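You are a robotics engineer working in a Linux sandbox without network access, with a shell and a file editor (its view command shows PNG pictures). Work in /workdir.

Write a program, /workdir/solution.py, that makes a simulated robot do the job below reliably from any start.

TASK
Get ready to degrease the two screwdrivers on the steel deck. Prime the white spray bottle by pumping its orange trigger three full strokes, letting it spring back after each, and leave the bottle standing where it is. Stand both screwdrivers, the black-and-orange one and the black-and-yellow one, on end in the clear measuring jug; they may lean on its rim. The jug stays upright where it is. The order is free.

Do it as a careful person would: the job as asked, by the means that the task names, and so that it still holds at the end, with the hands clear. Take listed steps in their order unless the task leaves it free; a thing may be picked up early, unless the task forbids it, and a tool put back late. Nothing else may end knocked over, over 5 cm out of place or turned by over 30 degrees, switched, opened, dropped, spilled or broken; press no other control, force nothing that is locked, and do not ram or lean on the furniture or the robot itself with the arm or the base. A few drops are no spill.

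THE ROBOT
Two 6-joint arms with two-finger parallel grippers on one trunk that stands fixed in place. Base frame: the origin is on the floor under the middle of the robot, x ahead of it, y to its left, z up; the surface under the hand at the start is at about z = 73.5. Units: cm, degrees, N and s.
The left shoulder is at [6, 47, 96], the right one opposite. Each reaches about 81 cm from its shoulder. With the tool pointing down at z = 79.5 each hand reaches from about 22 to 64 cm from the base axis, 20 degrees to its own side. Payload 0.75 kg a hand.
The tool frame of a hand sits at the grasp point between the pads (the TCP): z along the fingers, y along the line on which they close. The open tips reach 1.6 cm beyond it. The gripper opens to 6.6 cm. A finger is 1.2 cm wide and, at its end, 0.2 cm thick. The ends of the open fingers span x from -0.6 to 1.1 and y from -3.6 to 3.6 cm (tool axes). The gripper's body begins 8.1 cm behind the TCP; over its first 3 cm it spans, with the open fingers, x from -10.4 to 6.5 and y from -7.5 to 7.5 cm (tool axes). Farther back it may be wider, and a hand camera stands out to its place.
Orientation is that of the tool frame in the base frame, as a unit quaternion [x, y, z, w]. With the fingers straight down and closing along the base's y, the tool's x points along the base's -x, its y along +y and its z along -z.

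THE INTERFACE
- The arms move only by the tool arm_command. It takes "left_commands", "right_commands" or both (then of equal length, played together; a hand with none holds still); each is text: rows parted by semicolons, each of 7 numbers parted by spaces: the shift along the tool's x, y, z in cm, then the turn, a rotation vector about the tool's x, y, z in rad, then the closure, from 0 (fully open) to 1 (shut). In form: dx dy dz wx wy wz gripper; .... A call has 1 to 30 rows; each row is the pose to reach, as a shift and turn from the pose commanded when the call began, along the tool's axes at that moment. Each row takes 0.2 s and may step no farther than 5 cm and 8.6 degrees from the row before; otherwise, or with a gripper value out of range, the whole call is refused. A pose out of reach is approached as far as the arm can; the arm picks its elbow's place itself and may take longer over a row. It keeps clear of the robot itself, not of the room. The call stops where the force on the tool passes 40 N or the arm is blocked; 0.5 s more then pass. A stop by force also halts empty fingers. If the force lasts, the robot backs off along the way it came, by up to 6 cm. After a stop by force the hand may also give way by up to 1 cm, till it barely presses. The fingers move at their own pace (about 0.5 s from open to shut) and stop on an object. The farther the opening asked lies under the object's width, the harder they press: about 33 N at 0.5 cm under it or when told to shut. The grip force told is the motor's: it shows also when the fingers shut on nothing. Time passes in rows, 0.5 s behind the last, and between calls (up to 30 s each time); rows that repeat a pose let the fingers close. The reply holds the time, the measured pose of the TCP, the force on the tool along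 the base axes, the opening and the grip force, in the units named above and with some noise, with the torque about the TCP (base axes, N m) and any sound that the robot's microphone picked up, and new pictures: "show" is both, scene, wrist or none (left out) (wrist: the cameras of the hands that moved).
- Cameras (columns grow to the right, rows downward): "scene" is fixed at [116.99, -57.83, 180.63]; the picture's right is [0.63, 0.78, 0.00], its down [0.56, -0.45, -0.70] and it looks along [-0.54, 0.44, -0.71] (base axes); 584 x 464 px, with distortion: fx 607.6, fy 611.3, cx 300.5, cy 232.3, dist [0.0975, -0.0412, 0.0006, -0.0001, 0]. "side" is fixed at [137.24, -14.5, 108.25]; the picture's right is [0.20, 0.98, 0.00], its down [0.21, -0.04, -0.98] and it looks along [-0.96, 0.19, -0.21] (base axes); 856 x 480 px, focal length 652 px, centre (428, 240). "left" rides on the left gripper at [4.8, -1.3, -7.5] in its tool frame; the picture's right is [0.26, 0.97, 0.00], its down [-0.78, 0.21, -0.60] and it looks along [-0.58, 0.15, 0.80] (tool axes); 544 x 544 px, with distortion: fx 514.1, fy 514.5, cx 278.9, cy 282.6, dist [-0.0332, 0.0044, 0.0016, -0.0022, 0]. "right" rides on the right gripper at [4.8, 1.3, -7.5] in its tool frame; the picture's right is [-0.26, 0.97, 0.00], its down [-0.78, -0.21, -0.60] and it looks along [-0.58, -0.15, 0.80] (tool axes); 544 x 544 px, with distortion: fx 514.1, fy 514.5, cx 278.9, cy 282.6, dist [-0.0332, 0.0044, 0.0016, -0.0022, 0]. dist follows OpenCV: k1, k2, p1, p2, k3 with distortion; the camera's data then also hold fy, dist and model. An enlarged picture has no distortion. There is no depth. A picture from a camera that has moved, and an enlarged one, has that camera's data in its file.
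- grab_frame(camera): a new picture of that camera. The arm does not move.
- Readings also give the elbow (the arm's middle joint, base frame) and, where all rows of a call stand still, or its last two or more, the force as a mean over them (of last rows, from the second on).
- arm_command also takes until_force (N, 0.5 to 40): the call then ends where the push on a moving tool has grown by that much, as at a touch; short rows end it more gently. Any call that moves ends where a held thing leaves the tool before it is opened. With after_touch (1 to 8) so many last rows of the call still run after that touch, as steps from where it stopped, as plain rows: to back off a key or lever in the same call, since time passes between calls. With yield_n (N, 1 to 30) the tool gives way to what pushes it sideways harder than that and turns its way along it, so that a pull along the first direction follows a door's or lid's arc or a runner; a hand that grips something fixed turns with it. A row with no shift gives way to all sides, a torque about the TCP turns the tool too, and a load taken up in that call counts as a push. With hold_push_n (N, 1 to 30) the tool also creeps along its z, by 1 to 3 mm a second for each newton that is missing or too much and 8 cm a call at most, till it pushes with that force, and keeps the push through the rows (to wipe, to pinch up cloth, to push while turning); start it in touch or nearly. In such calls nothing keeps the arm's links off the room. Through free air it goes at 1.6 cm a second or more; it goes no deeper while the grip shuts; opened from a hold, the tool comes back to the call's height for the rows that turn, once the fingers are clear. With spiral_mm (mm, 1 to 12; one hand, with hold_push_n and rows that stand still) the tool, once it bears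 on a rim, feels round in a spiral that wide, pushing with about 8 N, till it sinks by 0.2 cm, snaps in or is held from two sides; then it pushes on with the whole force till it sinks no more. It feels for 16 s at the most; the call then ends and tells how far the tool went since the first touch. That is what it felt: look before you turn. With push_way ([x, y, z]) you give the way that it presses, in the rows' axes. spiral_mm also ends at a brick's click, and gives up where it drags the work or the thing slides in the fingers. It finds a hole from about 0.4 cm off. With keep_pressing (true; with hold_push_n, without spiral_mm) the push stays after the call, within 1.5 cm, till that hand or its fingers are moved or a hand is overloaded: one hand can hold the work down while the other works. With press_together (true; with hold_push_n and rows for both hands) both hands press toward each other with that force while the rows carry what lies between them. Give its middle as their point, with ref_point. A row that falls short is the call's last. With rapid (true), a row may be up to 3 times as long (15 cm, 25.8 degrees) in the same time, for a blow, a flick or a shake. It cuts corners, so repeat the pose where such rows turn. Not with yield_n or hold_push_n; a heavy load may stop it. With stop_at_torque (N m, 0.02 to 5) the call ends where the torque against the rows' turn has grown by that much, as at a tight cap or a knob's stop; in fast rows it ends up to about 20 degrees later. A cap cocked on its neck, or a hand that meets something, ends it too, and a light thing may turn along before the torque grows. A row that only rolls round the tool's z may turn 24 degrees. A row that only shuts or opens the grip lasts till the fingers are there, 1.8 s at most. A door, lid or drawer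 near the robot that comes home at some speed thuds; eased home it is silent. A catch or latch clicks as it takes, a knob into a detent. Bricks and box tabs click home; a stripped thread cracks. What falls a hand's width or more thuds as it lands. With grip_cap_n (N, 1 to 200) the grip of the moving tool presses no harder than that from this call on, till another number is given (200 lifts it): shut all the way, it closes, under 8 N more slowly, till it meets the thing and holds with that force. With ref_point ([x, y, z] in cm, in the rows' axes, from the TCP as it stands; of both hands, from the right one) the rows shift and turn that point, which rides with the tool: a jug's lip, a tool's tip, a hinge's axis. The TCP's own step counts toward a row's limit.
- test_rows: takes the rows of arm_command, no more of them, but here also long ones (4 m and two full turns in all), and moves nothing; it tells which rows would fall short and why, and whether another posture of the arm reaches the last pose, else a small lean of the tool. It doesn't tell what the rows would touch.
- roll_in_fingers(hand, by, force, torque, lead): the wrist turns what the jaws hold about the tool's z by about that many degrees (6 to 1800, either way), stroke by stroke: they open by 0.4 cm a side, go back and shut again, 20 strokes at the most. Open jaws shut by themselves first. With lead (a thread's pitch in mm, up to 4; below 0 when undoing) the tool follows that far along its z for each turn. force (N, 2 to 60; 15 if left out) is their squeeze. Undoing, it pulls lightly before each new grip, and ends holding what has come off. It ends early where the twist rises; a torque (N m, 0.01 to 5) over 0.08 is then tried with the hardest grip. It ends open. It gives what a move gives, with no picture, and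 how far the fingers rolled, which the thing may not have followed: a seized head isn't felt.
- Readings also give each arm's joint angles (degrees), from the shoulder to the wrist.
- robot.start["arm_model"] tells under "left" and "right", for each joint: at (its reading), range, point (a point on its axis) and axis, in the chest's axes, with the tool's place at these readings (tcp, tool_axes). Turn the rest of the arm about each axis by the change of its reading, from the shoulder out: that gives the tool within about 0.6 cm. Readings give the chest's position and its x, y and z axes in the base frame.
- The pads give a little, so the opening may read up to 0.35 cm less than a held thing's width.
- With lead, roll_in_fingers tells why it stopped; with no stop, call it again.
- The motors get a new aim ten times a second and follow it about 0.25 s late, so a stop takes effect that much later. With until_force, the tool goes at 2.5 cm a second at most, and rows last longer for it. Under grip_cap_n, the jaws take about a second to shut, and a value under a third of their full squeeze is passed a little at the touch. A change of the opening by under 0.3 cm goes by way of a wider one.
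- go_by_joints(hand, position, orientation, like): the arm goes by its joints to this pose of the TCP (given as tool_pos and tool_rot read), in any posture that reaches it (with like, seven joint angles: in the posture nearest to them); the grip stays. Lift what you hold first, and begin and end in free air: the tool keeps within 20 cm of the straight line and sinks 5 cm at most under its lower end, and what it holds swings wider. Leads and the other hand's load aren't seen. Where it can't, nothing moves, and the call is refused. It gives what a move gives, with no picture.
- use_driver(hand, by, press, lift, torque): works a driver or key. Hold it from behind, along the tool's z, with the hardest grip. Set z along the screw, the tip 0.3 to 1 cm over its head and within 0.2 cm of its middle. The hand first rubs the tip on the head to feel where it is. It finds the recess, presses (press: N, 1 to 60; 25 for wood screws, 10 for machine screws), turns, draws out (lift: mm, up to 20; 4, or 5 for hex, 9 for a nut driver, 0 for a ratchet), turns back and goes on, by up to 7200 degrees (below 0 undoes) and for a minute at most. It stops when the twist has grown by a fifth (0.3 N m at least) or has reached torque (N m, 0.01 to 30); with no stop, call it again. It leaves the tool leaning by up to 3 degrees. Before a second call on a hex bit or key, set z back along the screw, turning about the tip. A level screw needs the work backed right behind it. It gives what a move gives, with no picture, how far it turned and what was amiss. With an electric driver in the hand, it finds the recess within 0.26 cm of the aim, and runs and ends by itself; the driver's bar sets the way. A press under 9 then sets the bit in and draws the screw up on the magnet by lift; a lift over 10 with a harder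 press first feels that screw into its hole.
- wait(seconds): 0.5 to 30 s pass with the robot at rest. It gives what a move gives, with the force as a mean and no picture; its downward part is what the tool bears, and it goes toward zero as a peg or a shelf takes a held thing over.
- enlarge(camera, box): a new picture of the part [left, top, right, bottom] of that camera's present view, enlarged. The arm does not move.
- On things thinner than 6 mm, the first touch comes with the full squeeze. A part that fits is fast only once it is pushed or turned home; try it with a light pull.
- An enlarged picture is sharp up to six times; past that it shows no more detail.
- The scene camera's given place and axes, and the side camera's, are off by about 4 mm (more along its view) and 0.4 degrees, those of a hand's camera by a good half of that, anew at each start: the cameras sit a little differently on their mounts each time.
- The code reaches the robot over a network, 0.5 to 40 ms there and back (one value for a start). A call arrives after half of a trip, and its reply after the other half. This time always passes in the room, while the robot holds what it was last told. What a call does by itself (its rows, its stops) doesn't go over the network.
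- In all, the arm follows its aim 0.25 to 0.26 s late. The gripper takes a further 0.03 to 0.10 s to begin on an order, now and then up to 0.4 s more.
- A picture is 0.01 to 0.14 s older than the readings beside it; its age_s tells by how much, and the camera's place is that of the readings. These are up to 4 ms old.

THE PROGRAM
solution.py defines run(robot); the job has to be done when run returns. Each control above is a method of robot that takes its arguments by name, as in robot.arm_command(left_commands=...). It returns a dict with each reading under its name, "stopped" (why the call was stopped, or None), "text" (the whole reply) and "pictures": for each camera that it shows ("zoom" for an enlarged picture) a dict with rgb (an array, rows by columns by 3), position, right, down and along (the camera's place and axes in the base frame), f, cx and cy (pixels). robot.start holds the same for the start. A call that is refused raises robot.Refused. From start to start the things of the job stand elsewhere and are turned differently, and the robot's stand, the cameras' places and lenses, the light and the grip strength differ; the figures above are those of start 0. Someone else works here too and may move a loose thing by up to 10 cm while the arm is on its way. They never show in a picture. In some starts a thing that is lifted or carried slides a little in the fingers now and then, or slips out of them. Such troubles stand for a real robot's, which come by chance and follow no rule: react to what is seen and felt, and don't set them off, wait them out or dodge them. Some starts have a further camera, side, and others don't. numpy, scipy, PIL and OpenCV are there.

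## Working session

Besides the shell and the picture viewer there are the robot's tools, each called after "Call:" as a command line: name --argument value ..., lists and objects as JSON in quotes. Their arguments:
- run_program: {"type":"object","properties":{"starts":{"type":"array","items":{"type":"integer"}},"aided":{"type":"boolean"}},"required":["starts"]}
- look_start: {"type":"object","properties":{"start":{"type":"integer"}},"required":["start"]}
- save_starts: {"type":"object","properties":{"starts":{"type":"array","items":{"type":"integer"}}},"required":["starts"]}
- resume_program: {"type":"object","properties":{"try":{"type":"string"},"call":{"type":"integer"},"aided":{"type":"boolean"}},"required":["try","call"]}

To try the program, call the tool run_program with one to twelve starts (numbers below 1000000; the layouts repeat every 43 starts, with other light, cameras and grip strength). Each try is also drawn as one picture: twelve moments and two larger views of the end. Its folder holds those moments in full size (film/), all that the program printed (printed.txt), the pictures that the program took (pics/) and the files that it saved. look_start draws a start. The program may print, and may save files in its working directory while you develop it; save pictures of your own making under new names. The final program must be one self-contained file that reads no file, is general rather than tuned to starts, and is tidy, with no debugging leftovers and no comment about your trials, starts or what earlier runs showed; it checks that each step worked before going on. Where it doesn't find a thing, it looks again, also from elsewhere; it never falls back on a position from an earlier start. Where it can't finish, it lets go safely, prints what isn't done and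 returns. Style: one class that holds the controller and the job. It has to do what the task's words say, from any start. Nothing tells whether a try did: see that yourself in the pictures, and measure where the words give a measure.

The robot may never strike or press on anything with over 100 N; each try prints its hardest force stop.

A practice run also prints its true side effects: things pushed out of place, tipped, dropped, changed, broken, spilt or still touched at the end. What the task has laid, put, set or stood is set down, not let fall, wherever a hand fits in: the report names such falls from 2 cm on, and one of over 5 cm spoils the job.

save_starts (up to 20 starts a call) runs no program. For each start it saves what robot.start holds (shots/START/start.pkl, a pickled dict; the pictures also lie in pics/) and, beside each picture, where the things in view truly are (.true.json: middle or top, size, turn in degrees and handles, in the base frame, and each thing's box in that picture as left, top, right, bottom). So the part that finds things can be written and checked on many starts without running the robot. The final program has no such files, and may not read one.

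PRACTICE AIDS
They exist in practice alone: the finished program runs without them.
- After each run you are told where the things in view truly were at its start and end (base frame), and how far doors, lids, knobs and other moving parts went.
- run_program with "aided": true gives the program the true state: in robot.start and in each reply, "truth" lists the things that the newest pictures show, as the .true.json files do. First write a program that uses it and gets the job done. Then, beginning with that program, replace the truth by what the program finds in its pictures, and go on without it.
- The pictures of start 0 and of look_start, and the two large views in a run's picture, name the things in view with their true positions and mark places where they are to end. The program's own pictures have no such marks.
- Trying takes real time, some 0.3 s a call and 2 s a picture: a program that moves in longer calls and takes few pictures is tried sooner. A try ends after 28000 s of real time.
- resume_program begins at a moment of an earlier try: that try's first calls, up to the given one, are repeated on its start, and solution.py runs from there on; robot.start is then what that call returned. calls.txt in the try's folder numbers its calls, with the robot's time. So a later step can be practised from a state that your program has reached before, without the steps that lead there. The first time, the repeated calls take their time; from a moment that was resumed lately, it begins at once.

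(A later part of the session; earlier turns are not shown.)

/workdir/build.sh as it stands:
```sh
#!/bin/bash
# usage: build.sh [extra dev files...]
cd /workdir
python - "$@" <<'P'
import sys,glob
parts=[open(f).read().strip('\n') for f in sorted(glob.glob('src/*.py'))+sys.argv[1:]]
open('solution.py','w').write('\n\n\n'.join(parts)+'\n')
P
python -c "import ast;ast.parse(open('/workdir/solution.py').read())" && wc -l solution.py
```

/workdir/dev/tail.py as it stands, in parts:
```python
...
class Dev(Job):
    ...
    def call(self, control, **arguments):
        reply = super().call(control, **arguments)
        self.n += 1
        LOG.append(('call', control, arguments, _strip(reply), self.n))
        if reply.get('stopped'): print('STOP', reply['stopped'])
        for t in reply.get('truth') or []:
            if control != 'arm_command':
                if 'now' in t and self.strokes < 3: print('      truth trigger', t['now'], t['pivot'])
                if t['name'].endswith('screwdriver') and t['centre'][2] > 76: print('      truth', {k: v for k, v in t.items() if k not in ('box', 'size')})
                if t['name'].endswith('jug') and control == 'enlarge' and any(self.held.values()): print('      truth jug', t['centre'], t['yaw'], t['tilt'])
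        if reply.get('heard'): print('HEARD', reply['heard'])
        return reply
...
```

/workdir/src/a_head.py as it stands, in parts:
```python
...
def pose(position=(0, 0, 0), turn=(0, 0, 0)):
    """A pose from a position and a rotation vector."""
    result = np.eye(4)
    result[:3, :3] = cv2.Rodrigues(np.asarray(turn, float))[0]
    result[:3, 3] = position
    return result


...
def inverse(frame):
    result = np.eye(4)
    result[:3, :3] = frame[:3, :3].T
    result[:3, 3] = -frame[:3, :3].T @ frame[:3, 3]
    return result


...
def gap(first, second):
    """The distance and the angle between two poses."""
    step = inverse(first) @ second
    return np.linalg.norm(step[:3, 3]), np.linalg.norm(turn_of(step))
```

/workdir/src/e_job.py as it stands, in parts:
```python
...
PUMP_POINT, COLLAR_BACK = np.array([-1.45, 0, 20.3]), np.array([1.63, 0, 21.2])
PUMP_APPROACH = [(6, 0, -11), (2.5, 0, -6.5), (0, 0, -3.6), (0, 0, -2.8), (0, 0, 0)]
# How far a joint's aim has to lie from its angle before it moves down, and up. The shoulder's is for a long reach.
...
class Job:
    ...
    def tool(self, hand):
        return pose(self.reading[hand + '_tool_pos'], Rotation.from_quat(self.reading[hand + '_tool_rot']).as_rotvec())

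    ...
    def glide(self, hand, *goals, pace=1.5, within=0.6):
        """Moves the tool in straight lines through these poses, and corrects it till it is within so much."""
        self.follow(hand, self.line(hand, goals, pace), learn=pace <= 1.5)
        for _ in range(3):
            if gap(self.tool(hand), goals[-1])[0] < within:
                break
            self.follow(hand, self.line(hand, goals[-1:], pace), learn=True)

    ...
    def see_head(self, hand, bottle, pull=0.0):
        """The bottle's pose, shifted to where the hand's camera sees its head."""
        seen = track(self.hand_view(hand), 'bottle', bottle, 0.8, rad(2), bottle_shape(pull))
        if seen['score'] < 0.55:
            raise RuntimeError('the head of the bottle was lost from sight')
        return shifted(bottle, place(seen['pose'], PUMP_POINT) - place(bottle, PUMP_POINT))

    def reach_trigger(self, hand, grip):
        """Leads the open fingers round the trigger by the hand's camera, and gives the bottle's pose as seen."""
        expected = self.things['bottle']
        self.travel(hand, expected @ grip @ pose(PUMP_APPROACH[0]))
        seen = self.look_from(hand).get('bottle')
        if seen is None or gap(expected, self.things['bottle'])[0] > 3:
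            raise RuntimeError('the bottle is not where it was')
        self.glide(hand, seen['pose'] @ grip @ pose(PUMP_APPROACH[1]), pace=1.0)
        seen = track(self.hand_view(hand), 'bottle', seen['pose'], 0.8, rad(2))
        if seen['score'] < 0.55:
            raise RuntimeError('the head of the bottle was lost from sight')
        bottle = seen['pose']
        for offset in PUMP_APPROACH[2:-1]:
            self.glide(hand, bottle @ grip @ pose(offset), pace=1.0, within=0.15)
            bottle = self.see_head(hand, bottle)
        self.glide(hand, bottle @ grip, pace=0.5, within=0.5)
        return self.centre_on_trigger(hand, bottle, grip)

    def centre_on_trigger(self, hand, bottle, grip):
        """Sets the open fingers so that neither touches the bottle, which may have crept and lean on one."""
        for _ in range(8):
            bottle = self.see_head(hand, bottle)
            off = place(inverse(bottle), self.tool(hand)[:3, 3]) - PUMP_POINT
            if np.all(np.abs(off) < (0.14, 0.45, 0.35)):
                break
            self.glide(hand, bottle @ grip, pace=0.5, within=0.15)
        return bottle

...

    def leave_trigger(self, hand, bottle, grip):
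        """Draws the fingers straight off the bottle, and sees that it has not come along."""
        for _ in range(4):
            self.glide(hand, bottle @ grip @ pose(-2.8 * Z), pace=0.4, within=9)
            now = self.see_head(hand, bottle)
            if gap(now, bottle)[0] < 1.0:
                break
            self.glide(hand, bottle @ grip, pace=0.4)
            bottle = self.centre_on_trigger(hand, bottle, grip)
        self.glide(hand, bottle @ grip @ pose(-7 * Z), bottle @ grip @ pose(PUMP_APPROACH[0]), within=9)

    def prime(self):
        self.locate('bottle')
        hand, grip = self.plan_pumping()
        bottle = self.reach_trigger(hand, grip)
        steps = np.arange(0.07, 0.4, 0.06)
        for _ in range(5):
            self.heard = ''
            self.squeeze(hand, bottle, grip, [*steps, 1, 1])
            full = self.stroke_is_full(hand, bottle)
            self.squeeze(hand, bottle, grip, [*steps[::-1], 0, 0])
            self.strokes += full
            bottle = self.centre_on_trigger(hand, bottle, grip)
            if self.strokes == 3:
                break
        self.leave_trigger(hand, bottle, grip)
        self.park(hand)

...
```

```bash
cd /workdir && cut -c1-200 runs/009_start12/printed.txt | sed -n 13,75p; python - <<'E'
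s=open('dev/tail.py').read()
s=s.replace("t['name'].endswith('jug') and control","t['name'] == 'measuring jug' and control")
open('dev/tail.py','w').write(s)
E
./build.sh dev/tail.py
```

```text
    sight yellow screwdriver score 0.80 shown 1.00 [ 33.72 -21.53  75.02] yaw -68 [-0.58  0.07  0.11] 
      truth trigger -0.0 [51.5, 12.5, 98.3]
    sight yellow screwdriver score 0.84 shown 1.00 [ 33.78 -21.44  75.02] yaw -72 [-0.55  0.31 -0.01] 
    sight tape measure score 0.87 shown 1.00 [ 40.54 -49.84  73.5 ] yaw 90 [0.09 0.21 0.01] 
      truth trigger -0.0 [51.5, 12.5, 98.3]
    sight tape measure score 0.83 shown 1.00 [ 40.63 -49.75  73.5 ] yaw 89 [0.04 0.19 0.08] 
      truth trigger -0.0 [51.5, 12.5, 98.3]
    sight bottle score 0.78 shown 1.00 [50.36 15.76 73.5 ] yaw 92 [ 0.17  0.07 -0.07] 
      truth trigger -0.0 [51.5, 12.5, 98.3]
    sight bottle score 0.86 shown 1.00 [50.6  15.72 73.5 ] yaw 90 [ 0.32  0.01 -0.07] 
#11 t15 l 29 [39.67 14.43 99.68] miss [ 0.06  0.21 -0.12] [0.19 0.37 0.35 0.61 0.71 0.24] o 6.61 0.1 F [0.3, 0.6, 5.0]
      truth trigger -0.0 [51.5, 12.5, 98.3]
    sight bottle score 0.84 shown 1.00 [50.68 14.68 73.33] yaw 88 [-0.37 -0.05  0.16] 
#13 t18 l 8 [44.01 12.37 96.08] miss [0.17 0.04 0.13] [ 0.25  0.27 -0.14  0.69  0.57 -0.1 ] o 6.61 0.0 F [-6.4, 9.0, 5.5]
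      truth trigger -0.0 [51.5, 12.5, 98.3]
    track bottle score 0.81 shown 1.00 [51.27 14.72 73.26] yaw 88 [ 0.1   0.09 -0.08] [-0.16 -1.31  0.15]
#15 t20 l 6 [46.97 12.47 93.42] miss [0.06 0.04 0.09] [ 0.08 -0.09 -0.05 -0.04 -0.03  0.72] o 6.61 0.0 F [-7.3, 9.5, 6.1]
      truth trigger -0.0 [51.5, 12.5, 98.3]
    track bottle score 0.78 shown 0.88 [50.56 14.97 73.16] yaw 88 [ 0.    0.04 -0.09] [0.55 1.87 0.05]
#17 t21 l 3 [47.62 12.47 93.28] miss [-0.04  0.01  0.03] [-0.09  0.13 -0.08 -0.07  0.41  0.17] o 6.61 0.1 F [-8.2, 10.2, 5.6]
      truth trigger -0.0 [51.5, 12.5, 98.3]
    track bottle score 0.82 shown 0.85 [50.57 15.   73.14] yaw 88 [ 0.08  0.01 -0.01] [ 0.57  1.92 -0.14]
#19 t24 l 8 [50.58 12.48 93.41] miss [0.11 0.08 0.08] [ 0.25 -0.18  0.18  0.45 -0.23  0.26] o 6.61 0.0 F [-8.9, 9.1, 5.4]
      truth trigger -0.0 [51.5, 12.5, 98.3]
    track bottle score 0.82 shown 0.90 [50.61 15.16 73.16] yaw 87 [0.07 0.15 0.03] [ 0.57  1.86 -0.99]
HEARD click
#21 t26 l 8 [50.43 13.45 93.25] miss [-0.06  0.09 -0.04] [-0.03  0.1   0.15  0.07  0.42  0.23] o 4.55 31.3 F [4.4, -6.7, -11.7]
#22 t29 l 8 [50.59 12.66 93.22] miss [ 0.13  0.09 -0.13] [ 0.21  0.09 -0.04  0.06 -0.24  0.11] o 6.64 0.1 F [-4.8, 9.4, 4.6]
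      truth trigger -0.0 [51.5, 12.3, 98.3]
    track bottle score 0.76 shown 0.89 [50.55 14.97 73.16] yaw 87 [ 0.05 -0.18  0.01] [ 0.48  1.96 -1.04]
#24 t30 l 3 [50.57 12.63 93.3 ] miss [ 0.14  0.23 -0.04] [ 0.31  0.    0.17  0.26  0.02 -0.13] o 6.64 0.1 F [-2.4, 4.6, 5.2]
#25 t32 l 3 [50.55 12.49 93.41] miss [0.12 0.09 0.07] [ 0.18 -0.   -0.08  0.11  0.02  0.12] o 6.64 0.1 F [-5.6, 10.4, 4.9]
#26 t33 l 3 [50.36 12.37 93.33] miss [-0.07 -0.03 -0.01] [-0.16  0.09 -0.11 -0.3   0.21 -0.01] o 6.64 0.0 F [0.5, 1.1, 5.3]
      truth trigger -0.0 [51.5, 12.3, 98.3]
    track bottle score 0.80 shown 0.91 [50.61 14.96 73.16] yaw 87 [ 0.12 -0.02  0.02] [ 0.49  1.88 -1.08]
HEARD click
#28 t35 l 8 [50.36 13.17 93.14] miss [-0.13 -0.02 -0.15] [-0.21  0.15  0.04 -0.3   0.2   0.73] o 4.6 28.8 F [8.2, -13.1, -8.9]
#29 t38 l 8 [50.42 12.21 93.31] miss [-0.04 -0.18 -0.04] [-0.11  0.05 -0.11  0.07 -0.24 -0.11] o 6.63 0.1 F [-7.3, 10.1, 5.1]
      truth trigger -0.0 [51.7, 12.2, 98.3]
    track bottle score 0.79 shown 0.91 [50.77 14.81 73.17] yaw 88 [ 0.19 -0.18  0.01] [ 0.5   1.69 -0.02]
HEARD click
#31 t40 l 8 [50.49 13.12 93.16] miss [-0.14  0.1  -0.13] [-0.06  0.11  0.4   0.27  0.48  0.44] o 4.62 29.5 F [7.4, -13.2, -6.1]
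#32 t43 l 8 [50.58 12.17 93.25] miss [-0.02 -0.06 -0.1 ] [ 0.01 -0.01  0.11  0.19 -0.28 -0.3 ] o 6.58 0.1 F [-7.2, 10.0, 4.4]
    track bottle score 0.78 shown 0.91 [50.86 14.56 73.15] yaw 89 [ 0.14 -0.27 -0.01] [0.48 1.63 1.16]
#34 t44 l 3 [50.72 11.99 93.49] miss [-0.    0.01  0.15] [ 0.07 -0.21  0.21  0.38  0.   -0.04] o 6.58 0.1 F [-6.5, 10.6, 5.7]
#35 t45 l 3 [50.76 11.91 93.5 ] miss [ 0.04 -0.07  0.16] [-0.11  0.08 -0.44 -0.41  0.23  0.47] o 6.58 0.0 F [-5.3, 10.1, 6.5]
#36 t47 l 3 [50.67 12.05 93.19] miss [-0.05  0.07 -0.15] [-0.01  0.09  0.19  0.03  0.13 -0.21] o 6.58 0.0 F [1.3, -6.0, -0.2]
#37 t48 l 3 [50.7  11.99 93.1 ] miss [-0.02  0.01 -0.24] [-0.03  0.05  0.04 -0.34 -0.37  0.39] o 6.58 0.1 F [-2.7, 2.2, -5.1]
    track bottle score 0.80 shown 0.86 [50.83 14.55 73.2 ] yaw 89 [ 0.02 -0.03  0.06] [0.5  1.72 1.22]
#39 t51 l 9 [47.92 12.   93.49] miss [-0.01 -0.05  0.2 ] [-0.04 -0.25 -0.03 -0.04 -0.11  0.18] o 6.58 0.1 F [9.9, -11.6, -9.7]
    track bottle score 0.78 shown 0.95 [50.22 14.37 73.18] yaw 83 [-0.51 -0.27 -0.01] [ 0.81  2.26 -4.98]
#41 t54 l 10 [39.42 12.23 98.81] miss [-0.11  0.19 -0.2 ] [-0.06  0.29  0.49  0.32  0.71 -0.83] o 6.58 0.1 F [7.2, -11.9, -8.2]
#42 t60 l 29 [ 27.11  44.7  105.82] miss [ 0.11 -0.3  -0.18] [-0.79  0.19  0.21  0.01 -0.51 -1.13] o 6.58 0.1 F [5.5, -0.8, -2.5]
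    sight orange screwdriver score 0.82 shown 1.00 [ 51.71 -50.94  75.02] yaw 87 [-0.4  -0.11 -0.03] 
    sight orange screwdriver score 0.79 shown 1.00 [ 51.74 -50.89  75.02] yaw 88 [-0.47 -0.2  -0.04] 
PLAN orange screwdriver right way -1 tilt 15 roll 0 g -2.0 o 6.6
#45 t67 r 16 [ 51.51 -59.17  87.  ] miss [0.12 0.19 0.26] [-0.02 -0.26 -0.    0.74  0.06 -0.26] o 6.58 0.1 F [-14.0, 5.3, 1.9]
    sight orange screwdriver score 0.88 shown 1.00 [ 52.63 -49.96  75.24] yaw 89 [ 0.22 -1.05 -0.01] 
#47 t70 r 8 [ 52.57 -53.59  80.88] miss [-0.04  0.44  0.13] [ 0.2  -0.21  0.23  0.84  0.22 -0.27] o 6.58 0.0 F [-0.3, -0.6, 6.1]
    track orange screwdriver score 0.86 shown 1.00 [ 52.47 -50.22  75.17] yaw 89 [-0.16 -0.26 -0.07] [ 0.02 -0.05 -0.14]
#49 t73 r 10 [ 52.65 -52.1   76.28] miss [0.21 0.1  0.25] [-0.05 -0.08 -0.37  0.6   0.35 -0.61] o 6.58 0.1 F [3.6, -2.3, 5.0]
#50 t74 r 3 [ 52.45 -52.08  75.97] miss [ 0.01  0.12 -0.06] [ 0.13 -0.01  0.17  0.11 -0.29 -0.26] o 6.58 0.1 F [4.8, -2.2, 3.9]
#52 t78 r 9 [ 52.44 -52.06  83.89] miss [-0.    0.02 -0.06] [ 0.04  0.14 -0.13 -0.05  0.13  0.07] o 3.21 31.6 F [-0.1, 0.6, -9.9]
1229 solution.py
```

```bash
cd /workdir && python - <<'E'
s=open('src/e_job.py').read()
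s=s.replace("PUMP_APPROACH = [(6, 0, -11), (2.5, 0, -6.5), (0, 0, -3.6), (0, 0, -2.8), (0, 0, 0)]",
"PUMP_APPROACH = [(6, 0, -11), (2.5, 0, -6.5), (-0.4, 0, -3.6), (-0.4, 0, -2.8), (-0.4, 0, 0)]")
s=s.replace("""        \"\"\"Moves the tool in straight lines through these poses, and corrects it till it is within so much.\"\"\"
""","""        \"\"\"Moves the tool in straight lines through these poses, and corrects it till it is within so much of the
        last one along each of its axes.\"\"\"
""")
s=s.replace("if gap(self.tool(hand), goals[-1])[0] < within:","if np.all(np.abs((inverse(goals[-1]) @ self.tool(hand))[:3, 3]) < within):")
s=s.replace("pace=1.0, within=0.15)","pace=1.0, within=(0.25, 0.12, 0.4))")
s=s.replace("""        self.glide(hand, bottle @ grip, pace=0.5, within=0.5)
""","""        self.glide(hand, bottle @ grip @ pose(PUMP_APPROACH[-1]), pace=0.5, within=(0.4, 0.25, 0.4))
""")
s=s.replace("(0.14, 0.45, 0.35)","(0.17, 0.45, 0.25)").replace("pace=0.5, within=0.15)","pace=0.5, within=(0.22, 0.13, 0.4))")
a=s.index("    def leave_trigger("); b=s.index("    def prime(")
s=s[:a]+'''    def leave_trigger(self, hand, bottle, grip):
        """Lowers the fingers to the thin neck, under the trigger, draws them off and sees that the bottle stays."""
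        below = bottle @ pose((0.5, 0, -1.7)) @ grip
        for _ in range(3):
            self.glide(hand, bottle @ pose(-1.4 * Z) @ grip, below, pace=0.4, within=(0.25, 0.4, 1))
            self.glide(hand, below @ pose(-3 * Z), pace=0.6, within=9)
            if gap(self.see_head(hand, bottle), bottle)[0] < 1.2:
                break
            self.glide(hand, below, pace=0.6)
            bottle = self.see_head(hand, bottle)
            below = bottle @ pose((0.5, 0, -1.7)) @ grip
        self.glide(hand, below @ pose(-7 * Z), bottle @ grip @ pose(PUMP_APPROACH[0]), within=9)

'''+s[b:]
open('src/e_job.py','w').write(s)
E
./build.sh dev/tail.py
```

```text
1232 solution.py
```

Call:
run_program --starts '[12]' --aided true

```text
start 12: the program ran to its end; ended at 158 s after 112 calls; force stops 0; side effects: none; picture: runs/010_start12/film.png
truly, at the start (base frame, cm): spray bottle trigger middle [51.5, 12.1, 96.0], turned to -0.0 degrees (shut 0.0, open 20.0); cross screwdriver middle [52.2, -44.7, 75.0], turned 91.0 degrees; flat screwdriver middle [36.5, -26.8, 75.0], turned -73.0 degrees; tape measure middle [41.5, -49.1, 76.8], turned 90.0 degrees; measuring jug middle [55.9, -7.9, 80.7], turned -141.0 degrees
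truly, at the end (base frame, cm): spray bottle trigger middle [51.4, 11.0, 96.0], turned to -0.0 degrees (shut 0.0, open 20.0); cross screwdriver middle [58.6, -5.3, 83.6], turned -98.0 degrees; flat screwdriver middle [55.0, -9.9, 84.0], turned 120.0 degrees; tape measure middle [41.5, -49.1, 76.8], turned 90.0 degrees; spray bottle middle [51.6, 14.6, 87.0], turned 87.0 degrees
truly, parts that move: spray bottle trigger turns from 0 (shut) to 20 (open) degrees: -0 at the start, -0 to 20 on the way, -0 at the end; camera light switch turns from -25 (shut) to 25 (open) degrees: 25 at the start, 25 to 25 on the way, 25 at the end
], 'handles': [[58.9, -2.9, 88.8]]}
      truth {'name': 'flat screwdriver', 'centre': [54.7, -9.5, 84.6], 'yaw': 121.0, 'tilt': 98, 'foot_top_z': [73.6, 95.5], 'handles': [[55.5, -10.7, 90.4]]}
      truth jug [55.9, -7.9, 80.7] -140.0 0
    seek yellow screwdriver score 0.81 shown 1.00 [ 56.22 -11.16  91.8 ] yaw 113 [-0.98 -0.11  0.11] [-0.05  0.28  0.19]
STOP stopped in row 5 (right hand): the force on the tool changed by as much as was asked; the commanded pose now lies on the row's line, as far along as the tool got
#105 t146 r 16 [ 56.24 -12.77  92.56] miss [-0.18 -0.02  3.06] [ 0.16 -4.53  2.06 -0.3  -1.33  2.68] o 3.13 31.6 F [0.9, -0.1, -0.6]
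      truth {'name': 'cross screwdriver', 'centre': [58.6, -5.3, 83.6], 'yaw': -98.0, 'tilt': 66, 'foot_top_z': [73.6, 93.7], 'handles': [[58.9, -2.9, 88.8]]}
      truth {'name': 'flat screwdriver', 'centre': [54.8, -9.5, 84.2], 'yaw': 121.0, 'tilt': 98, 'foot_top_z': [73.2, 95.1], 'handles': [[55.5, -10.7, 90.0]]}
      truth jug [55.9, -7.9, 80.7] -140.0 0
    seek yellow screwdriver score 0.81 shown 1.00 [ 56.27 -11.24  91.4 ] yaw 113 [-0.95 -0.09  0.12] [-0.1   0.35  0.05]
      truth {'name': 'cross screwdriver', 'centre': [58.6, -5.3, 83.6], 'yaw': -99.0, 'tilt': 66, 'foot_top_z': [73.6, 93.7], 'handles': [[58.9, -2.9, 88.8]]}
      truth {'name': 'flat screwdriver', 'centre': [55.1, -10.0, 84.0], 'yaw': 123.0, 'tilt': 98, 'foot_top_z': [73.1, 94.8], 'handles': [[56.2, -11.5, 89.7]]}
#109 t151 r 12 [ 54.51 -19.83  95.48] miss [-0.11 -0.22  0.16] [-0.32 -0.14  0.1  -0.33  0.64  0.9 ] o 5.22 0.1 F [16.1, 4.8, -10.0]
#111 t158 r 23 [ 27.16 -45.21 105.69] miss [ 0.16 -0.21 -0.31] [-1.23  1.16 -0.23  0.66  0.39 -1.9 ] o 6.61 0.0 F [11.0, 2.5, 3.2]
      truth {'name': 'cross screwdriver', 'centre': [58.6, -5.3, 83.6], 'yaw': -98.0, 'tilt': 66, 'foot_top_z': [73.6, 93.7], 'handles': [[58.9, -3.0, 88.8]]}
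      truth {'name': 'flat screwdriver', 'centre': [55.0, -9.9, 84.0], 'yaw': 120.0, 'tilt': 98, 'foot_top_z': [73.1, 94.8], 'handles': [[56.0, -11.5, 89.7]]}
mounts {'left': [[0.09, 0.19, 0.12], [0.09, 0.21, 0.12], [0.1, 0.2, 0.11], [0.09, 0.2, 0.15], [0.09, 0.21, 0.1], [0.08, 0.22, 0.14], [0.12, 0.21, 0.14], [0.15, 0.2, 0.1]], 'right': [[0.07, 0.1, -0.35], [0.05, 0.09, -0.37]]}
leads {'left': array([[-0.27, -0.1 , -0.19, -0.7 , -0.47, -0.27],
       [-0.4 ,  0.18, -0.44, -0.66, -0.59, -0.03]]), 'right': array([[ 0.08,  1.27,  0.44,  0.1 , -0.89, -0.77],
       [-0.13,  1.5 , -0.24,  0.12, -0.09, -0.38]])}
```

```bash
cd /workdir && cut -c1-190 runs/010_start12/printed.txt | sed -n '24,200p' | grep -v "truth trigger" | grep -v "truth jug" | sed "s/'name': //; s/screwdriver//"
```

```text
    sight bottle score 0.85 shown 1.00 [50.76 14.66 73.33] yaw 88 [-0.45  0.02  0.14] 
#13 t18 l 8 [43.99 12.39 96.06] miss [0.15 0.07 0.12] [ 0.22  0.18 -0.13  0.42  0.45  0.16] o 6.61 0.0 F [-7.9, 10.6, 5.0]
    track bottle score 0.81 shown 1.00 [51.24 14.73 73.25] yaw 88 [ 0.11  0.1  -0.09] [-0.1  -1.01  0.12]
#15 t20 l 7 [47.   12.5  92.99] miss [0.07 0.05 0.06] [ 0.17 -0.08  0.13  0.38 -0.03  0.08] o 6.61 0.0 F [-6.7, 9.2, 6.6]
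    track bottle score 0.85 shown 0.74 [50.58 14.94 73.15] yaw 88 [ 0.    0.02 -0.1 ] [ 0.49  1.75 -0.1 ]
#17 t22 l 3 [47.74 12.49 92.93] miss [0.06 0.03 0.08] [ 0.03  0.03 -0.2  -0.16  0.14  0.51] o 6.61 0.1 F [-8.2, 10.5, 5.5]
    track bottle score 0.86 shown 0.74 [50.6  14.98 73.14] yaw 88 [ 0.07  0.03 -0.  ] [ 0.49  1.77 -0.26]
#19 t24 l 8 [50.53 12.48 93.  ] miss [0.04 0.07 0.08] [ 0.16 -0.06  0.2   0.5   0.14  0.43] o 6.61 0.0 F [-8.8, 9.0, 5.6]
    track bottle score 0.82 shown 0.82 [50.5  15.14 73.16] yaw 87 [0.03 0.14 0.04] [ 0.54  1.97 -0.8 ]
#21 t26 l 3 [50.38 12.7  93.45] miss [-0.05  0.15  0.1 ] [ 0.09 -0.37  0.48  0.18 -0.06  0.17] o 6.61 0.1 F [7.0, -8.2, -10.1]
#22 t27 l 3 [50.42 12.62 93.55] miss [-0.01  0.07  0.2 ] [ 0.05 -0.34  0.2   0.03 -0.05  0.01] o 6.61 0.0 F [-7.4, 10.4, 5.3]
    track bottle score 0.80 shown 0.90 [50.63 15.16 73.19] yaw 87 [0.09 0.01 0.04] [ 0.52  1.67 -1.  ]
HEARD click
#24 t30 l 8 [50.49 13.28 93.41] miss [ 0.02 -0.09  0.09] [-0.08  0.17 -0.3  -0.02  0.32  0.29] o 4.69 31.2 F [8.8, -10.6, -10.1]
#25 t32 l 8 [50.56 12.58 93.17] miss [ 0.12  0.01 -0.21] [ 0.13  0.29 -0.2   0.04 -0.18 -0.01] o 6.59 0.1 F [-6.4, 10.4, 5.8]
    track bottle score 0.77 shown 0.89 [50.58 14.76 73.15] yaw 87 [ 0.06 -0.3  -0.02] [ 0.2   1.76 -0.77]
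#27 t34 l 3 [50.55 12.43 93.28] miss [ 0.12  0.15 -0.07] [ 0.23  0.14  0.05  0.27  0.14 -0.26] o 6.59 0.0 F [-5.7, 11.0, 5.6]
#28 t35 l 3 [50.44 12.16 93.27] miss [ 0.01 -0.12 -0.08] [-0.11  0.25 -0.34 -0.22  0.03  0.48] o 6.59 0.1 F [-2.4, 3.7, -4.3]
    track bottle score 0.81 shown 0.91 [50.57 14.88 73.19] yaw 87 [ 0.09 -0.02  0.04] [ 0.55  1.85 -0.75]
HEARD click
#30 t37 l 8 [50.36 12.96 93.12] miss [-0.12 -0.11 -0.2 ] [-0.21  0.3  -0.05 -0.07  0.23  0.17] o 4.55 29.4 F [8.9, -12.6, -5.2]
#31 t40 l 8 [50.39 12.18 92.97] miss [-0.06 -0.09 -0.41] [-0.15  0.46 -0.16 -0.25 -0.07  0.42] o 6.6 0.3 F [-6.1, 9.0, 4.8]
    track bottle score 0.79 shown 0.81 [50.54 14.25 73.17] yaw 86 [-0.11 -0.43 -0.  ] [ 0.03  1.47 -1.75]
#33 t41 l 4 [50.27 12.04 93.08] miss [ 0.01  0.2  -0.3 ] [ 0.17  0.15  0.36  0.2   0.01 -0.08] o 6.55 0.1 F [1.4, 0.8, -8.7]
#34 t43 l 3 [50.23 11.77 93.55] miss [-0.03 -0.07  0.17] [-0.11 -0.06 -0.16 -0.11  0.18  0.06] o 6.55 0.0 F [0.7, 2.4, -8.1]
    track bottle score 0.81 shown 0.91 [50.57 14.37 73.21] yaw 86 [ 0.23 -0.07  0.03] [ 0.54  1.81 -2.26]
HEARD click
#36 t45 l 8 [50.28 12.42 93.44] miss [-0.13 -0.16  0.11] [-0.25  0.06 -0.11 -0.    0.36  0.22] o 4.79 30.9 F [7.6, -13.4, -7.3]
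#37 t48 l 8 [50.46 11.65 93.12] miss [ 0.08 -0.13 -0.28] [-0.02  0.45 -0.45 -0.19 -0.21  0.14] o 6.59 0.1 F [-7.4, 10.5, 6.2]
    track bottle score 0.76 shown 0.90 [50.6  13.91 73.19] yaw 85 [ 0.17 -0.37 -0.01] [ 0.28  1.95 -3.26]
#39 t49 l 3 [50.44 11.53 93.27] miss [ 0.02  0.11 -0.11] [ 0.11  0.06  0.17  0.15  0.04 -0.17] o 6.59 0.1 F [-2.6, 6.6, -0.1]
    track bottle score 0.77 shown 0.90 [50.52 14.08 73.2 ] yaw 85 [0.1  0.   0.01] [ 0.69  2.09 -3.25]
#41 t52 l 8 [50.52 12.03 91.8 ] miss [0.06 0.   0.09] [ 0.    0.06 -0.27 -0.21  0.14  0.07] o 6.59 0.1 F [1.9, -4.3, 2.0]
#42 t54 l 8 [47.48 12.25 91.44] miss [ 0.02  0.12 -0.17] [ 0.03  0.35 -0.08 -0.13  0.41 -0.11] o 6.59 0.1 F [8.1, -10.0, -10.3]
    track bottle score 0.85 shown 0.28 [50.86 13.58 73.13] yaw 86 [ 0.05 -0.27 -0.05] [ 0.04  0.93 -2.57]
#44 t57 l 11 [39.08 11.61 98.69] miss [-0.11  0.08 -0.33] [-0.07  0.22  0.51  0.28  0.1  -0.42] o 6.59 0.0 F [5.2, -9.9, -9.4]
#45 t64 l 29 [ 27.34  44.49 106.  ] miss [ 0.34 -0.51  0.  ] [-1.14  0.2  -0.14 -0.14 -0.89 -1.14] o 6.59 0.1 F [10.5, -2.4, 4.3]
    sight orange  score 0.82 shown 1.00 [ 51.69 -50.96  75.02] yaw 87 [-0.41 -0.13 -0.03] 
    sight orange  score 0.79 shown 1.00 [ 51.74 -50.88  75.02] yaw 88 [-0.46 -0.18 -0.04] 
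PLAN orange  right way -1 tilt 15 roll 0 g -2.0 o 6.6
#48 t70 r 16 [ 51.5  -59.16  87.04] miss [0.11 0.19 0.3 ] [-0.11 -0.36  0.13  0.97 -0.04 -0.36] o 6.58 0.1 F [-13.9, 6.2, 1.6]
    sight orange  score 0.88 shown 1.00 [ 52.64 -49.96  75.27] yaw 89 [-0.19 -1.56 -0.07] 
#50 t73 r 8 [ 52.74 -53.75  80.99] miss [0.08 0.28 0.22] [-0.05 -0.3   0.22  1.12 -0.07 -0.69] o 6.58 0.0 F [0.2, -1.5, 5.2]
    track orange  score 0.84 shown 1.00 [ 52.47 -50.2   75.2 ] yaw 89 [-0.15 -0.24 -0.07] [-0.03 -0.09 -0.17]
#52 t76 r 10 [ 52.6  -51.89  76.31] miss [0.15 0.29 0.26] [ 0.2  -0.11 -0.34  0.42  0.53 -0.58] o 6.58 0.1 F [3.7, -1.4, 5.2]
#53 t77 r 3 [ 52.51 -52.06  76.07] miss [0.06 0.12 0.02] [ 0.03 -0.04  0.08  0.4  -0.16 -0.39] o 6.58 0.1 F [3.9, -0.1, 5.2]
#55 t81 r 9 [ 52.49 -52.15  83.95] miss [ 0.04 -0.07 -0.02] [-0.05  0.26 -0.42 -0.12  0.41  0.64] o 3.24 32.4 F [0.0, 0.7, -9.7]
      truth {'cross ', 'centre': [52.3, -44.8, 83.0], 'yaw': 90.0, 'tilt': 0, 'foot_top_z': [81.4, 84.5], 'handles': [[52.4, -50.5, 82.9]]}
    load [-1.45  0.02  1.14] change [-0.21  0.02 -0.02] [0.02 0.16 0.43]
      truth {'cross ', 'centre': [52.3, -44.8, 83.0], 'yaw': 90.0, 'tilt': 0, 'foot_top_z': [81.4, 84.5], 'handles': [[52.4, -50.5, 82.9]]}
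    sight jug score 0.80 shown 1.00 [56.02 -7.31 73.5 ] yaw 0 [0.02 0.19 0.  ] 
      truth {'cross ', 'centre': [52.3, -44.8, 83.0], 'yaw': 90.0, 'tilt': 0, 'foot_top_z': [81.4, 84.6], 'handles': [[52.4, -50.5, 83.0]]}
    sight jug score 0.73 shown 1.00 [56.18 -7.18 73.5 ] yaw -0 [ 0.16  0.38 -0.  ] 
#60 t90 r 34 [ 57.42  -5.11 108.38] miss [ 0.1  -0.18 -0.23] [-0.04 -0.21  0.53 -0.59 -0.38  0.2 ] o 3.24 32.2 F [-20.2, -11.3, -6.0]
      truth {'cross ', 'centre': [57.4, -6.3, 100.8], 'yaw': -89.0, 'tilt': 73, 'foot_top_z': [90.5, 111.2], 'handles': [[57.4, -4.5, 106.2]]}
    load [-1.53 -0.05  1.06] change [ 0.05 -0.07  0.11] [ 0.07  0.28 -0.05]
      truth {'cross ', 'centre': [57.4, -6.3, 100.9], 'yaw': -89.0, 'tilt': 73, 'foot_top_z': [90.6, 111.2], 'handles': [[57.4, -4.5, 106.2]]}
    sight jug score 0.80 shown 1.00 [56.05 -7.3  73.5 ] yaw 0 [-0.05  0.1   0.  ] 
      truth {'cross ', 'centre': [57.4, -6.3, 100.9], 'yaw': -89.0, 'tilt': 73, 'foot_top_z': [90.6, 111.2], 'handles': [[57.4, -4.5, 106.2]]}
    sight jug score 0.74 shown 1.00 [56.19 -7.18 73.5 ] yaw -0 [ 0.22  0.04 -0.  ] 
      truth {'cross ', 'centre': [57.4, -6.3, 100.9], 'yaw': -89.0, 'tilt': 73, 'foot_top_z': [90.6, 111.2], 'handles': [[57.4, -4.5, 106.2]]}
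    seek orange  score 0.69 shown 1.00 [ 56.65  -4.8  106.45] yaw -91 [-0.25  1.12 -0.08] [-1.37 -0.38  0.3 ]
#65 t92 r 3 [ 58.47  -5.09 108.45] miss [ 0.19 -0.11 -0.26] [-0.01  0.26 -0.36 -0.97  0.02  0.59] o 3.24 32.4 F [-14.0, -7.0, -3.9]
      truth {'cross ', 'centre': [58.4, -6.2, 100.9], 'yaw': -91.0, 'tilt': 73, 'foot_top_z': [90.6, 111.2], 'handles': [[58.5, -4.5, 106.3]]}
    seek orange  score 0.70 shown 1.00 [ 57.69  -4.76 106.47] yaw -90 [-0.2   0.99 -0.06] [-0.15 -0.78 -0.18]
#67 t95 r 11 [58.38 -5.14 96.49] miss [ 0.07 -0.16  0.23] [-0.04 -0.42  0.12 -0.77 -0.25  0.6 ] o 3.17 32.1 F [3.0, 1.6, 4.1]
      truth {'cross ', 'centre': [58.1, -6.3, 88.9], 'yaw': -92.0, 'tilt': 74, 'foot_top_z': [78.5, 99.2], 'handles': [[58.2, -4.6, 94.3]]}
    seek orange  score 0.79 shown 1.00 [57.41 -4.95 94.45] yaw -92 [-0.77  0.05 -0.07] [0.54 0.06 0.43]
#69 t98 r 7 [59.05 -4.05 92.45] miss [-0.03 -0.22 -0.41] [-0.09  0.13  0.04 -1.05  0.25  0.48] o 3.17 31.9 F [-17.2, -8.5, 1.8]
      truth {'cross ', 'centre': [58.6, -5.7, 85.0], 'yaw': -98.0, 'tilt': 70, 'foot_top_z': [74.8, 95.2], 'handles': [[58.8, -3.7, 90.2]]}
    seek orange  score 0.74 shown 1.00 [58.05 -3.96 90.42] yaw -103 [-0.96  0.64 -0.02] [ 0.65  0.91 -0.7 ]
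STOP stopped in row 3 (right hand): the force on the tool changed by as much as was asked; the commanded pose now lies on the row's line, as far along as the tool got
#71 t99 r 15 [59.05 -4.06 91.89] miss [-0.03 -0.23  2.63] [-0.06 -2.29 -1.58 -5.38  2.09  6.18] o 3.17 31.9 F [-0.2, -0.7, -1.4]
      truth {'cross ', 'centre': [58.5, -5.8, 84.4], 'yaw': -98.0, 'tilt': 69, 'foot_top_z': [74.2, 94.6], 'handles': [[58.8, -3.7, 89.7]]}
    seek orange  score 0.71 shown 1.00 [58.01 -3.95 89.87] yaw -102 [-0.59  0.67 -0.02] [ 0.7   0.69 -0.48]
      truth {'cross ', 'centre': [58.6, -5.3, 83.6], 'yaw': -98.0, 'tilt': 66, 'foot_top_z': [73.6, 93.7], 'handles': [[58.9, -2.9, 88.8]]}
#75 t104 r 14 [ 57.49  -9.83 100.1 ] miss [ 0.04 -0.06  1.74] [-0.01 -1.44 -0.4  -0.46  0.04  1.1 ] o 5.15 0.1 F [19.9, 10.5, -2.7]
#77 t110 r 20 [ 26.95 -44.99 106.24] miss [-0.05  0.01  0.24] [-0.96  0.09 -0.52  1.05  0.69 -1.38] o 6.54 0.0 F [11.0, 1.3, 4.5]
      truth {'cross ', 'centre': [58.6, -5.3, 83.6], 'yaw': -98.0, 'tilt': 66, 'foot_top_z': [73.6, 93.7], 'handles': [[58.9, -2.9, 88.8]]}
      truth {'cross ', 'centre': [58.6, -5.3, 83.6], 'yaw': -98.0, 'tilt': 66, 'foot_top_z': [73.6, 93.7], 'handles': [[58.9, -2.9, 88.8]]}
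    sight yellow  score 0.76 shown 1.00 [ 33.73 -21.48  75.02] yaw -67 [-0.62  0.24  0.11] 
      truth {'cross ', 'centre': [58.6, -5.3, 83.6], 'yaw': -98.0, 'tilt': 66, 'foot_top_z': [73.6, 93.7], 'handles': [[58.9, -2.9, 88.8]]}
    sight yellow  score 0.84 shown 1.00 [ 33.78 -21.44  75.02] yaw -72 [-1.31  0.26 -0.01] 
PLAN yellow  right way -1 tilt 15 roll 0 g -2.0 o 6.6
#81 t117 r 18 [ 30.99 -13.41  87.71] miss [-0.21 -0.05  0.97] [ 0.09 -1.42  0.2   0.32  0.73 -1.15] o 6.54 0.2 F [-6.9, -10.9, 2.7]
      truth {'cross ', 'centre': [58.6, -5.3, 83.6], 'yaw': -98.0, 'tilt': 66, 'foot_top_z': [73.6, 93.7], 'handles': [[58.9, -2.9, 88.8]]}
    sight yellow  score 0.91 shown 1.00 [ 34.05 -21.48  75.03] yaw -75 [-0.1  0.9  0. ] 
#83 t120 r 8 [ 32.89 -17.56  81.63] miss [-0.14  0.1   1.02] [ 0.03 -1.4  -0.06  0.63  1.13 -1.07] o 6.54 0.0 F [0.2, 2.3, 6.3]
#84 t121 r 3 [ 32.97 -17.76  81.23] miss [-0.06 -0.1   0.62] [-0.05 -1.01  0.28  0.12  0.53 -1.  ] o 6.54 0.1 F [0.3, 2.5, 6.0]
      truth {'cross ', 'centre': [58.6, -5.3, 83.6], 'yaw': -98.0, 'tilt': 66, 'foot_top_z': [73.6, 93.7], 'handles': [[58.9, -2.9, 88.8]]}
    track yellow  score 0.89 shown 1.00 [ 34.35 -21.42  75.05] yaw -75 [0.28 0.06 0.02] [ 0.12 -0.12 -0.2 ]
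#86 t124 r 10 [ 33.73 -19.42  76.36] miss [-0.11  0.1   0.41] [ 0.26 -0.79  0.41 -0.13 -0.04 -0.17] o 6.54 0.0 F [1.4, 3.5, 6.0]
#87 t125 r 3 [ 33.64 -19.49  76.21] miss [-0.2   0.03  0.26] [ 0.   -0.6   0.39  0.67  0.01  0.08] o 6.54 0.1 F [-6.2, -7.4, 5.5]
#89 t129 r 9 [ 33.71 -19.53  84.71] miss [0.06 0.03 0.55] [-0.06 -0.62 -0.28  0.11  0.68  0.34] o 3.13 31.8 F [0.1, -0.4, -10.2]
      truth {'cross ', 'centre': [58.6, -5.3, 83.6], 'yaw': -98.0, 'tilt': 66, 'foot_top_z': [73.6, 93.7], 'handles': [[58.9, -2.9, 88.8]]}
      truth {'flat ', 'centre': [36.5, -27.0, 83.6], 'yaw': -70.0, 'tilt': 13, 'foot_top_z': [81.7, 85.6], 'handles': [[34.5, -21.3, 83.6]]}
    load [-1.9   0.03  1.38] change [0.16 0.03 0.14] [-0.26  0.08  4.95]
      truth {'cross ', 'centre': [58.6, -5.3, 83.6], 'yaw': -98.0, 'tilt': 66, 'foot_top_z': [73.6, 93.7], 'handles': [[58.9, -2.9, 88.8]]}
      truth {'flat ', 'centre': [36.5, -27.0, 83.6], 'yaw': -70.0, 'tilt': 13, 'foot_top_z': [81.7, 85.6], 'handles': [[34.5, -21.3, 83.6]]}
    sight jug score 0.74 shown 1.00 [56.11 -7.34 73.5 ] yaw -0 [-0.89  0.16 -0.  ] 
      truth {'cross ', 'centre': [58.6, -5.3, 83.6], 'yaw': -98.0, 'tilt': 66, 'foot_top_z': [73.6, 93.7], 'handles': [[58.9, -2.9, 88.8]]}
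      truth {'flat ', 'centre': [36.5, -27.0, 83.6], 'yaw': -70.0, 'tilt': 13, 'foot_top_z': [81.7, 85.6], 'handles': [[34.5, -21.3, 83.6]]}
    sight jug score 0.65 shown 1.00 [56.18 -7.14 73.5 ] yaw 0 [-0.92  0.2   0.  ] 
#93 t136 r 25 [ 56.84 -11.56 109.29] miss [ 0.26 -0.04 -0.45] [ 0.01  0.23  0.06 -0.37 -0.78  0.82] o 3.13 32.1 F [1.8, -1.2, 3.6]
      truth {'cross ', 'centre': [58.6, -5.3, 83.6], 'yaw': -98.0, 'tilt': 66, 'foot_top_z': [73.6, 93.7], 'handles': [[58.9, -2.9, 88.8]]}
      truth {'flat ', 'centre': [55.6, -9.1, 100.7], 'yaw': 136.0, 'tilt': 93, 'foot_top_z': [89.8, 111.6], 'handles': [[56.4, -9.8, 106.7]]}
    load [-1.81  0.07  1.24] change [-0.12  0.05  0.12] [-0.02  0.8  -0.27]
      truth {'cross ', 'centre': [58.6, -5.3, 83.6], 'yaw': -98.0, 'tilt': 66, 'foot_top_z': [73.6, 93.7], 'handles': [[58.9, -2.9, 88.8]]}
      truth {'flat ', 'centre': [55.6, -9.1, 100.7], 'yaw': 136.0, 'tilt': 93, 'foot_top_z': [89.8, 111.6], 'handles': [[56.4, -9.8, 106.7]]}
    sight jug score 0.74 shown 1.00 [56.1  -7.34 73.5 ] yaw -0 [-0.9   0.16 -0.  ] 
      truth {'cross ', 'centre': [58.6, -5.3, 83.6], 'yaw': -98.0, 'tilt': 66, 'foot_top_z': [73.6, 93.7], 'handles': [[58.9, -2.9, 88.8]]}
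      truth {'flat ', 'centre': [55.6, -9.1, 100.7], 'yaw': 136.0, 'tilt': 93, 'foot_top_z': [89.8, 111.6], 'handles': [[56.4, -9.8, 106.7]]}
    sight jug score 0.66 shown 1.00 [56.19 -7.14 73.5 ] yaw -0 [-0.92  0.2  -0.  ] 
      truth {'cross ', 'centre': [58.6, -5.3, 83.6], 'yaw': -98.0, 'tilt': 66, 'foot_top_z': [73.6, 93.7], 'handles': [[58.9, -2.9, 88.8]]}
      truth {'flat ', 'centre': [55.6, -9.1, 100.7], 'yaw': 136.0, 'tilt': 93, 'foot_top_z': [89.8, 111.6], 'handles': [[56.4, -9.8, 106.6]]}
    seek yellow  score 0.67 shown 1.00 [ 57.   -10.31 107.62] yaw 121 [-0.69 -0.46  0.22] [-2.1  -0.82 -0.21]
#98 t138 r 3 [ 56.8  -11.71 109.1 ] miss [ 0.52 -0.16 -0.3 ] [-0.12  0.25 -0.45 -0.81 -1.2   1.45] o 3.13 31.4 F [19.1, 7.9, -2.2]
#99 t139 r 3 [ 56.29 -11.57 109.85] miss [ 0.01 -0.02  0.45] [ 0.11 -0.63  0.2   0.06 -0.76  0.47] o 3.13 31.8 F [16.3, 6.7, -2.6]
      truth {'cross ', 'centre': [58.6, -5.3, 83.6], 'yaw': -98.0, 'tilt': 66, 'foot_top_z': [73.6, 93.7], 'handles': [[58.9, -2.9, 88.8]]}
      truth {'flat ', 'centre': [55.1, -8.9, 101.3], 'yaw': 130.0, 'tilt': 94, 'foot_top_z': [90.4, 112.3], 'handles': [[55.8, -9.8, 107.3]]}
    seek yellow  score 0.67 shown 1.00 [ 56.56 -10.28 108.29] yaw 117 [-0.49 -0.61  0.06] [-0.19  0.01 -0.14]
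#101 t142 r 12 [ 56.22 -11.77  96.56] miss [ 0.04 -0.23 -0.27] [-0.24  0.02  0.18 -0.46 -0.13  0.7 ] o 3.13 32.2 F [1.4, 1.0, 4.3]
      truth {'cross ', 'centre': [58.6, -5.3, 83.6], 'yaw': -98.0, 'tilt': 66, 'foot_top_z': [73.6, 93.7], 'handles': [[58.9, -2.9, 88.8]]}
      truth {'flat ', 'centre': [54.7, -9.1, 88.0], 'yaw': 135.0, 'tilt': 94, 'foot_top_z': [77.1, 98.9], 'handles': [[55.5, -9.9, 93.9]]}
    seek yellow  score 0.82 shown 1.00 [ 56.16 -10.45  95.17] yaw 123 [-1.3  -0.17  0.18] [0.11 0.49 0.31]
#103 t145 r 7 [ 56.22 -12.67  92.99] miss [-0.2   0.08 -0.11] [ 0.23 -0.38  0.84  0.41 -0.42 -0.32] o 3.13 32.1 F [-1.6, 1.0, 4.6]
      truth {'cross ', 'centre': [58.6, -5.3, 83.6], 'yaw': -98.0, 'tilt': 66, 'foot_top_z': [73.6, 93.7], 'handles': [[58.9, -2.9, 88.8]]}
      truth {'flat ', 'centre': [54.7, -9.5, 84.6], 'yaw': 121.0, 'tilt': 98, 'foot_top_z': [73.6, 95.5], 'handles': [[55.5, -10.7, 90.4]]}
    seek yellow  score 0.81 shown 1.00 [ 56.22 -11.16  91.8 ] yaw 113 [-0.98 -0.11  0.11] [-0.05  0.28  0.19]
STOP stopped in row 5 (right hand): the force on the tool changed by as much as was asked; the commanded pose now lies on the row's line, as far along as the tool got
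#105 t146 r 16 [ 56.24 -12.77  92.56] miss [-0.18 -0.02  3.06] [ 0.16 -4.53  2.06 -0.3  -1.33  2.68] o 3.13 31.6 F [0.9, -0.1, -0.6]
      truth {'cross ', 'centre': [58.6, -5.3, 83.6], 'yaw': -98.0, 'tilt': 66, 'foot_top_z': [73.6, 93.7], 'handles': [[58.9, -2.9, 88.8]]}
      truth {'flat ', 'centre': [54.8, -9.5, 84.2], 'yaw': 121.0, 'tilt': 98, 'foot_top_z': [73.2, 95.1], 'handles': [[55.5, -10.7, 90.0]]}
    seek yellow  score 0.81 shown 1.00 [ 56.27 -11.24  91.4 ] yaw 113 [-0.95 -0.09  0.12] [-0.1   0.35  0.05]
      truth {'cross ', 'centre': [58.6, -5.3, 83.6], 'yaw': -99.0, 'tilt': 66, 'foot_top_z': [73.6, 93.7], 'handles': [[58.9, -2.9, 88.8]]}
      truth {'flat ', 'centre': [55.1, -10.0, 84.0], 'yaw': 123.0, 'tilt': 98, 'foot_top_z': [73.1, 94.8], 'handles': [[56.2, -11.5, 89.7]]}
#109 t151 r 12 [ 54.51 -19.83  95.48] miss [-0.11 -0.22  0.16] [-0.32 -0.14  0.1  -0.33  0.64  0.9 ] o 5.22 0.1 F [16.1, 4.8, -10.0]
#111 t158 r 23 [ 27.16 -45.21 105.69] miss [ 0.16 -0.21 -0.31] [-1.23  1.16 -0.23  0.66  0.39 -1.9 ] o 6.61 0.0 F [11.0, 2.5, 3.2]
      truth {'cross ', 'centre': [58.6, -5.3, 83.6], 'yaw': -98.0, 'tilt': 66, 'foot_top_z': [73.6, 93.7], 'handles': [[58.9, -3.0, 88.8]]}
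      truth {'flat ', 'centre': [55.0, -9.9, 84.0], 'yaw': 120.0, 'tilt': 98, 'foot_top_z': [73.1, 94.8], 'handles': [[56.0, -11.5, 89.7]]}
mounts {'left': [[0.09, 0.19, 0.12], [0.09, 0.21, 0.12], [0.1, 0.2, 0.11], [0.09, 0.2, 0.15], [0.09, 0.21, 0.1], [0.08, 0.22, 0.14], [0.12, 0.21, 0.14], [0.15, 0.2, 0.1]], 'right': [[0.07, 0
leads {'left': array([[-0.27, -0.1 , -0.19, -0.7 , -0.47, -0.27],
       [-0.4 ,  0.18, -0.44, -0.66, -0.59, -0.03]]), 'right': array([[ 0.08,  1.27,  0.44,  0.1 , -0.89, -0.77],
       [-0.13,  1.5 , -0.24,  0.12, -0.09, -0.38]])}
```

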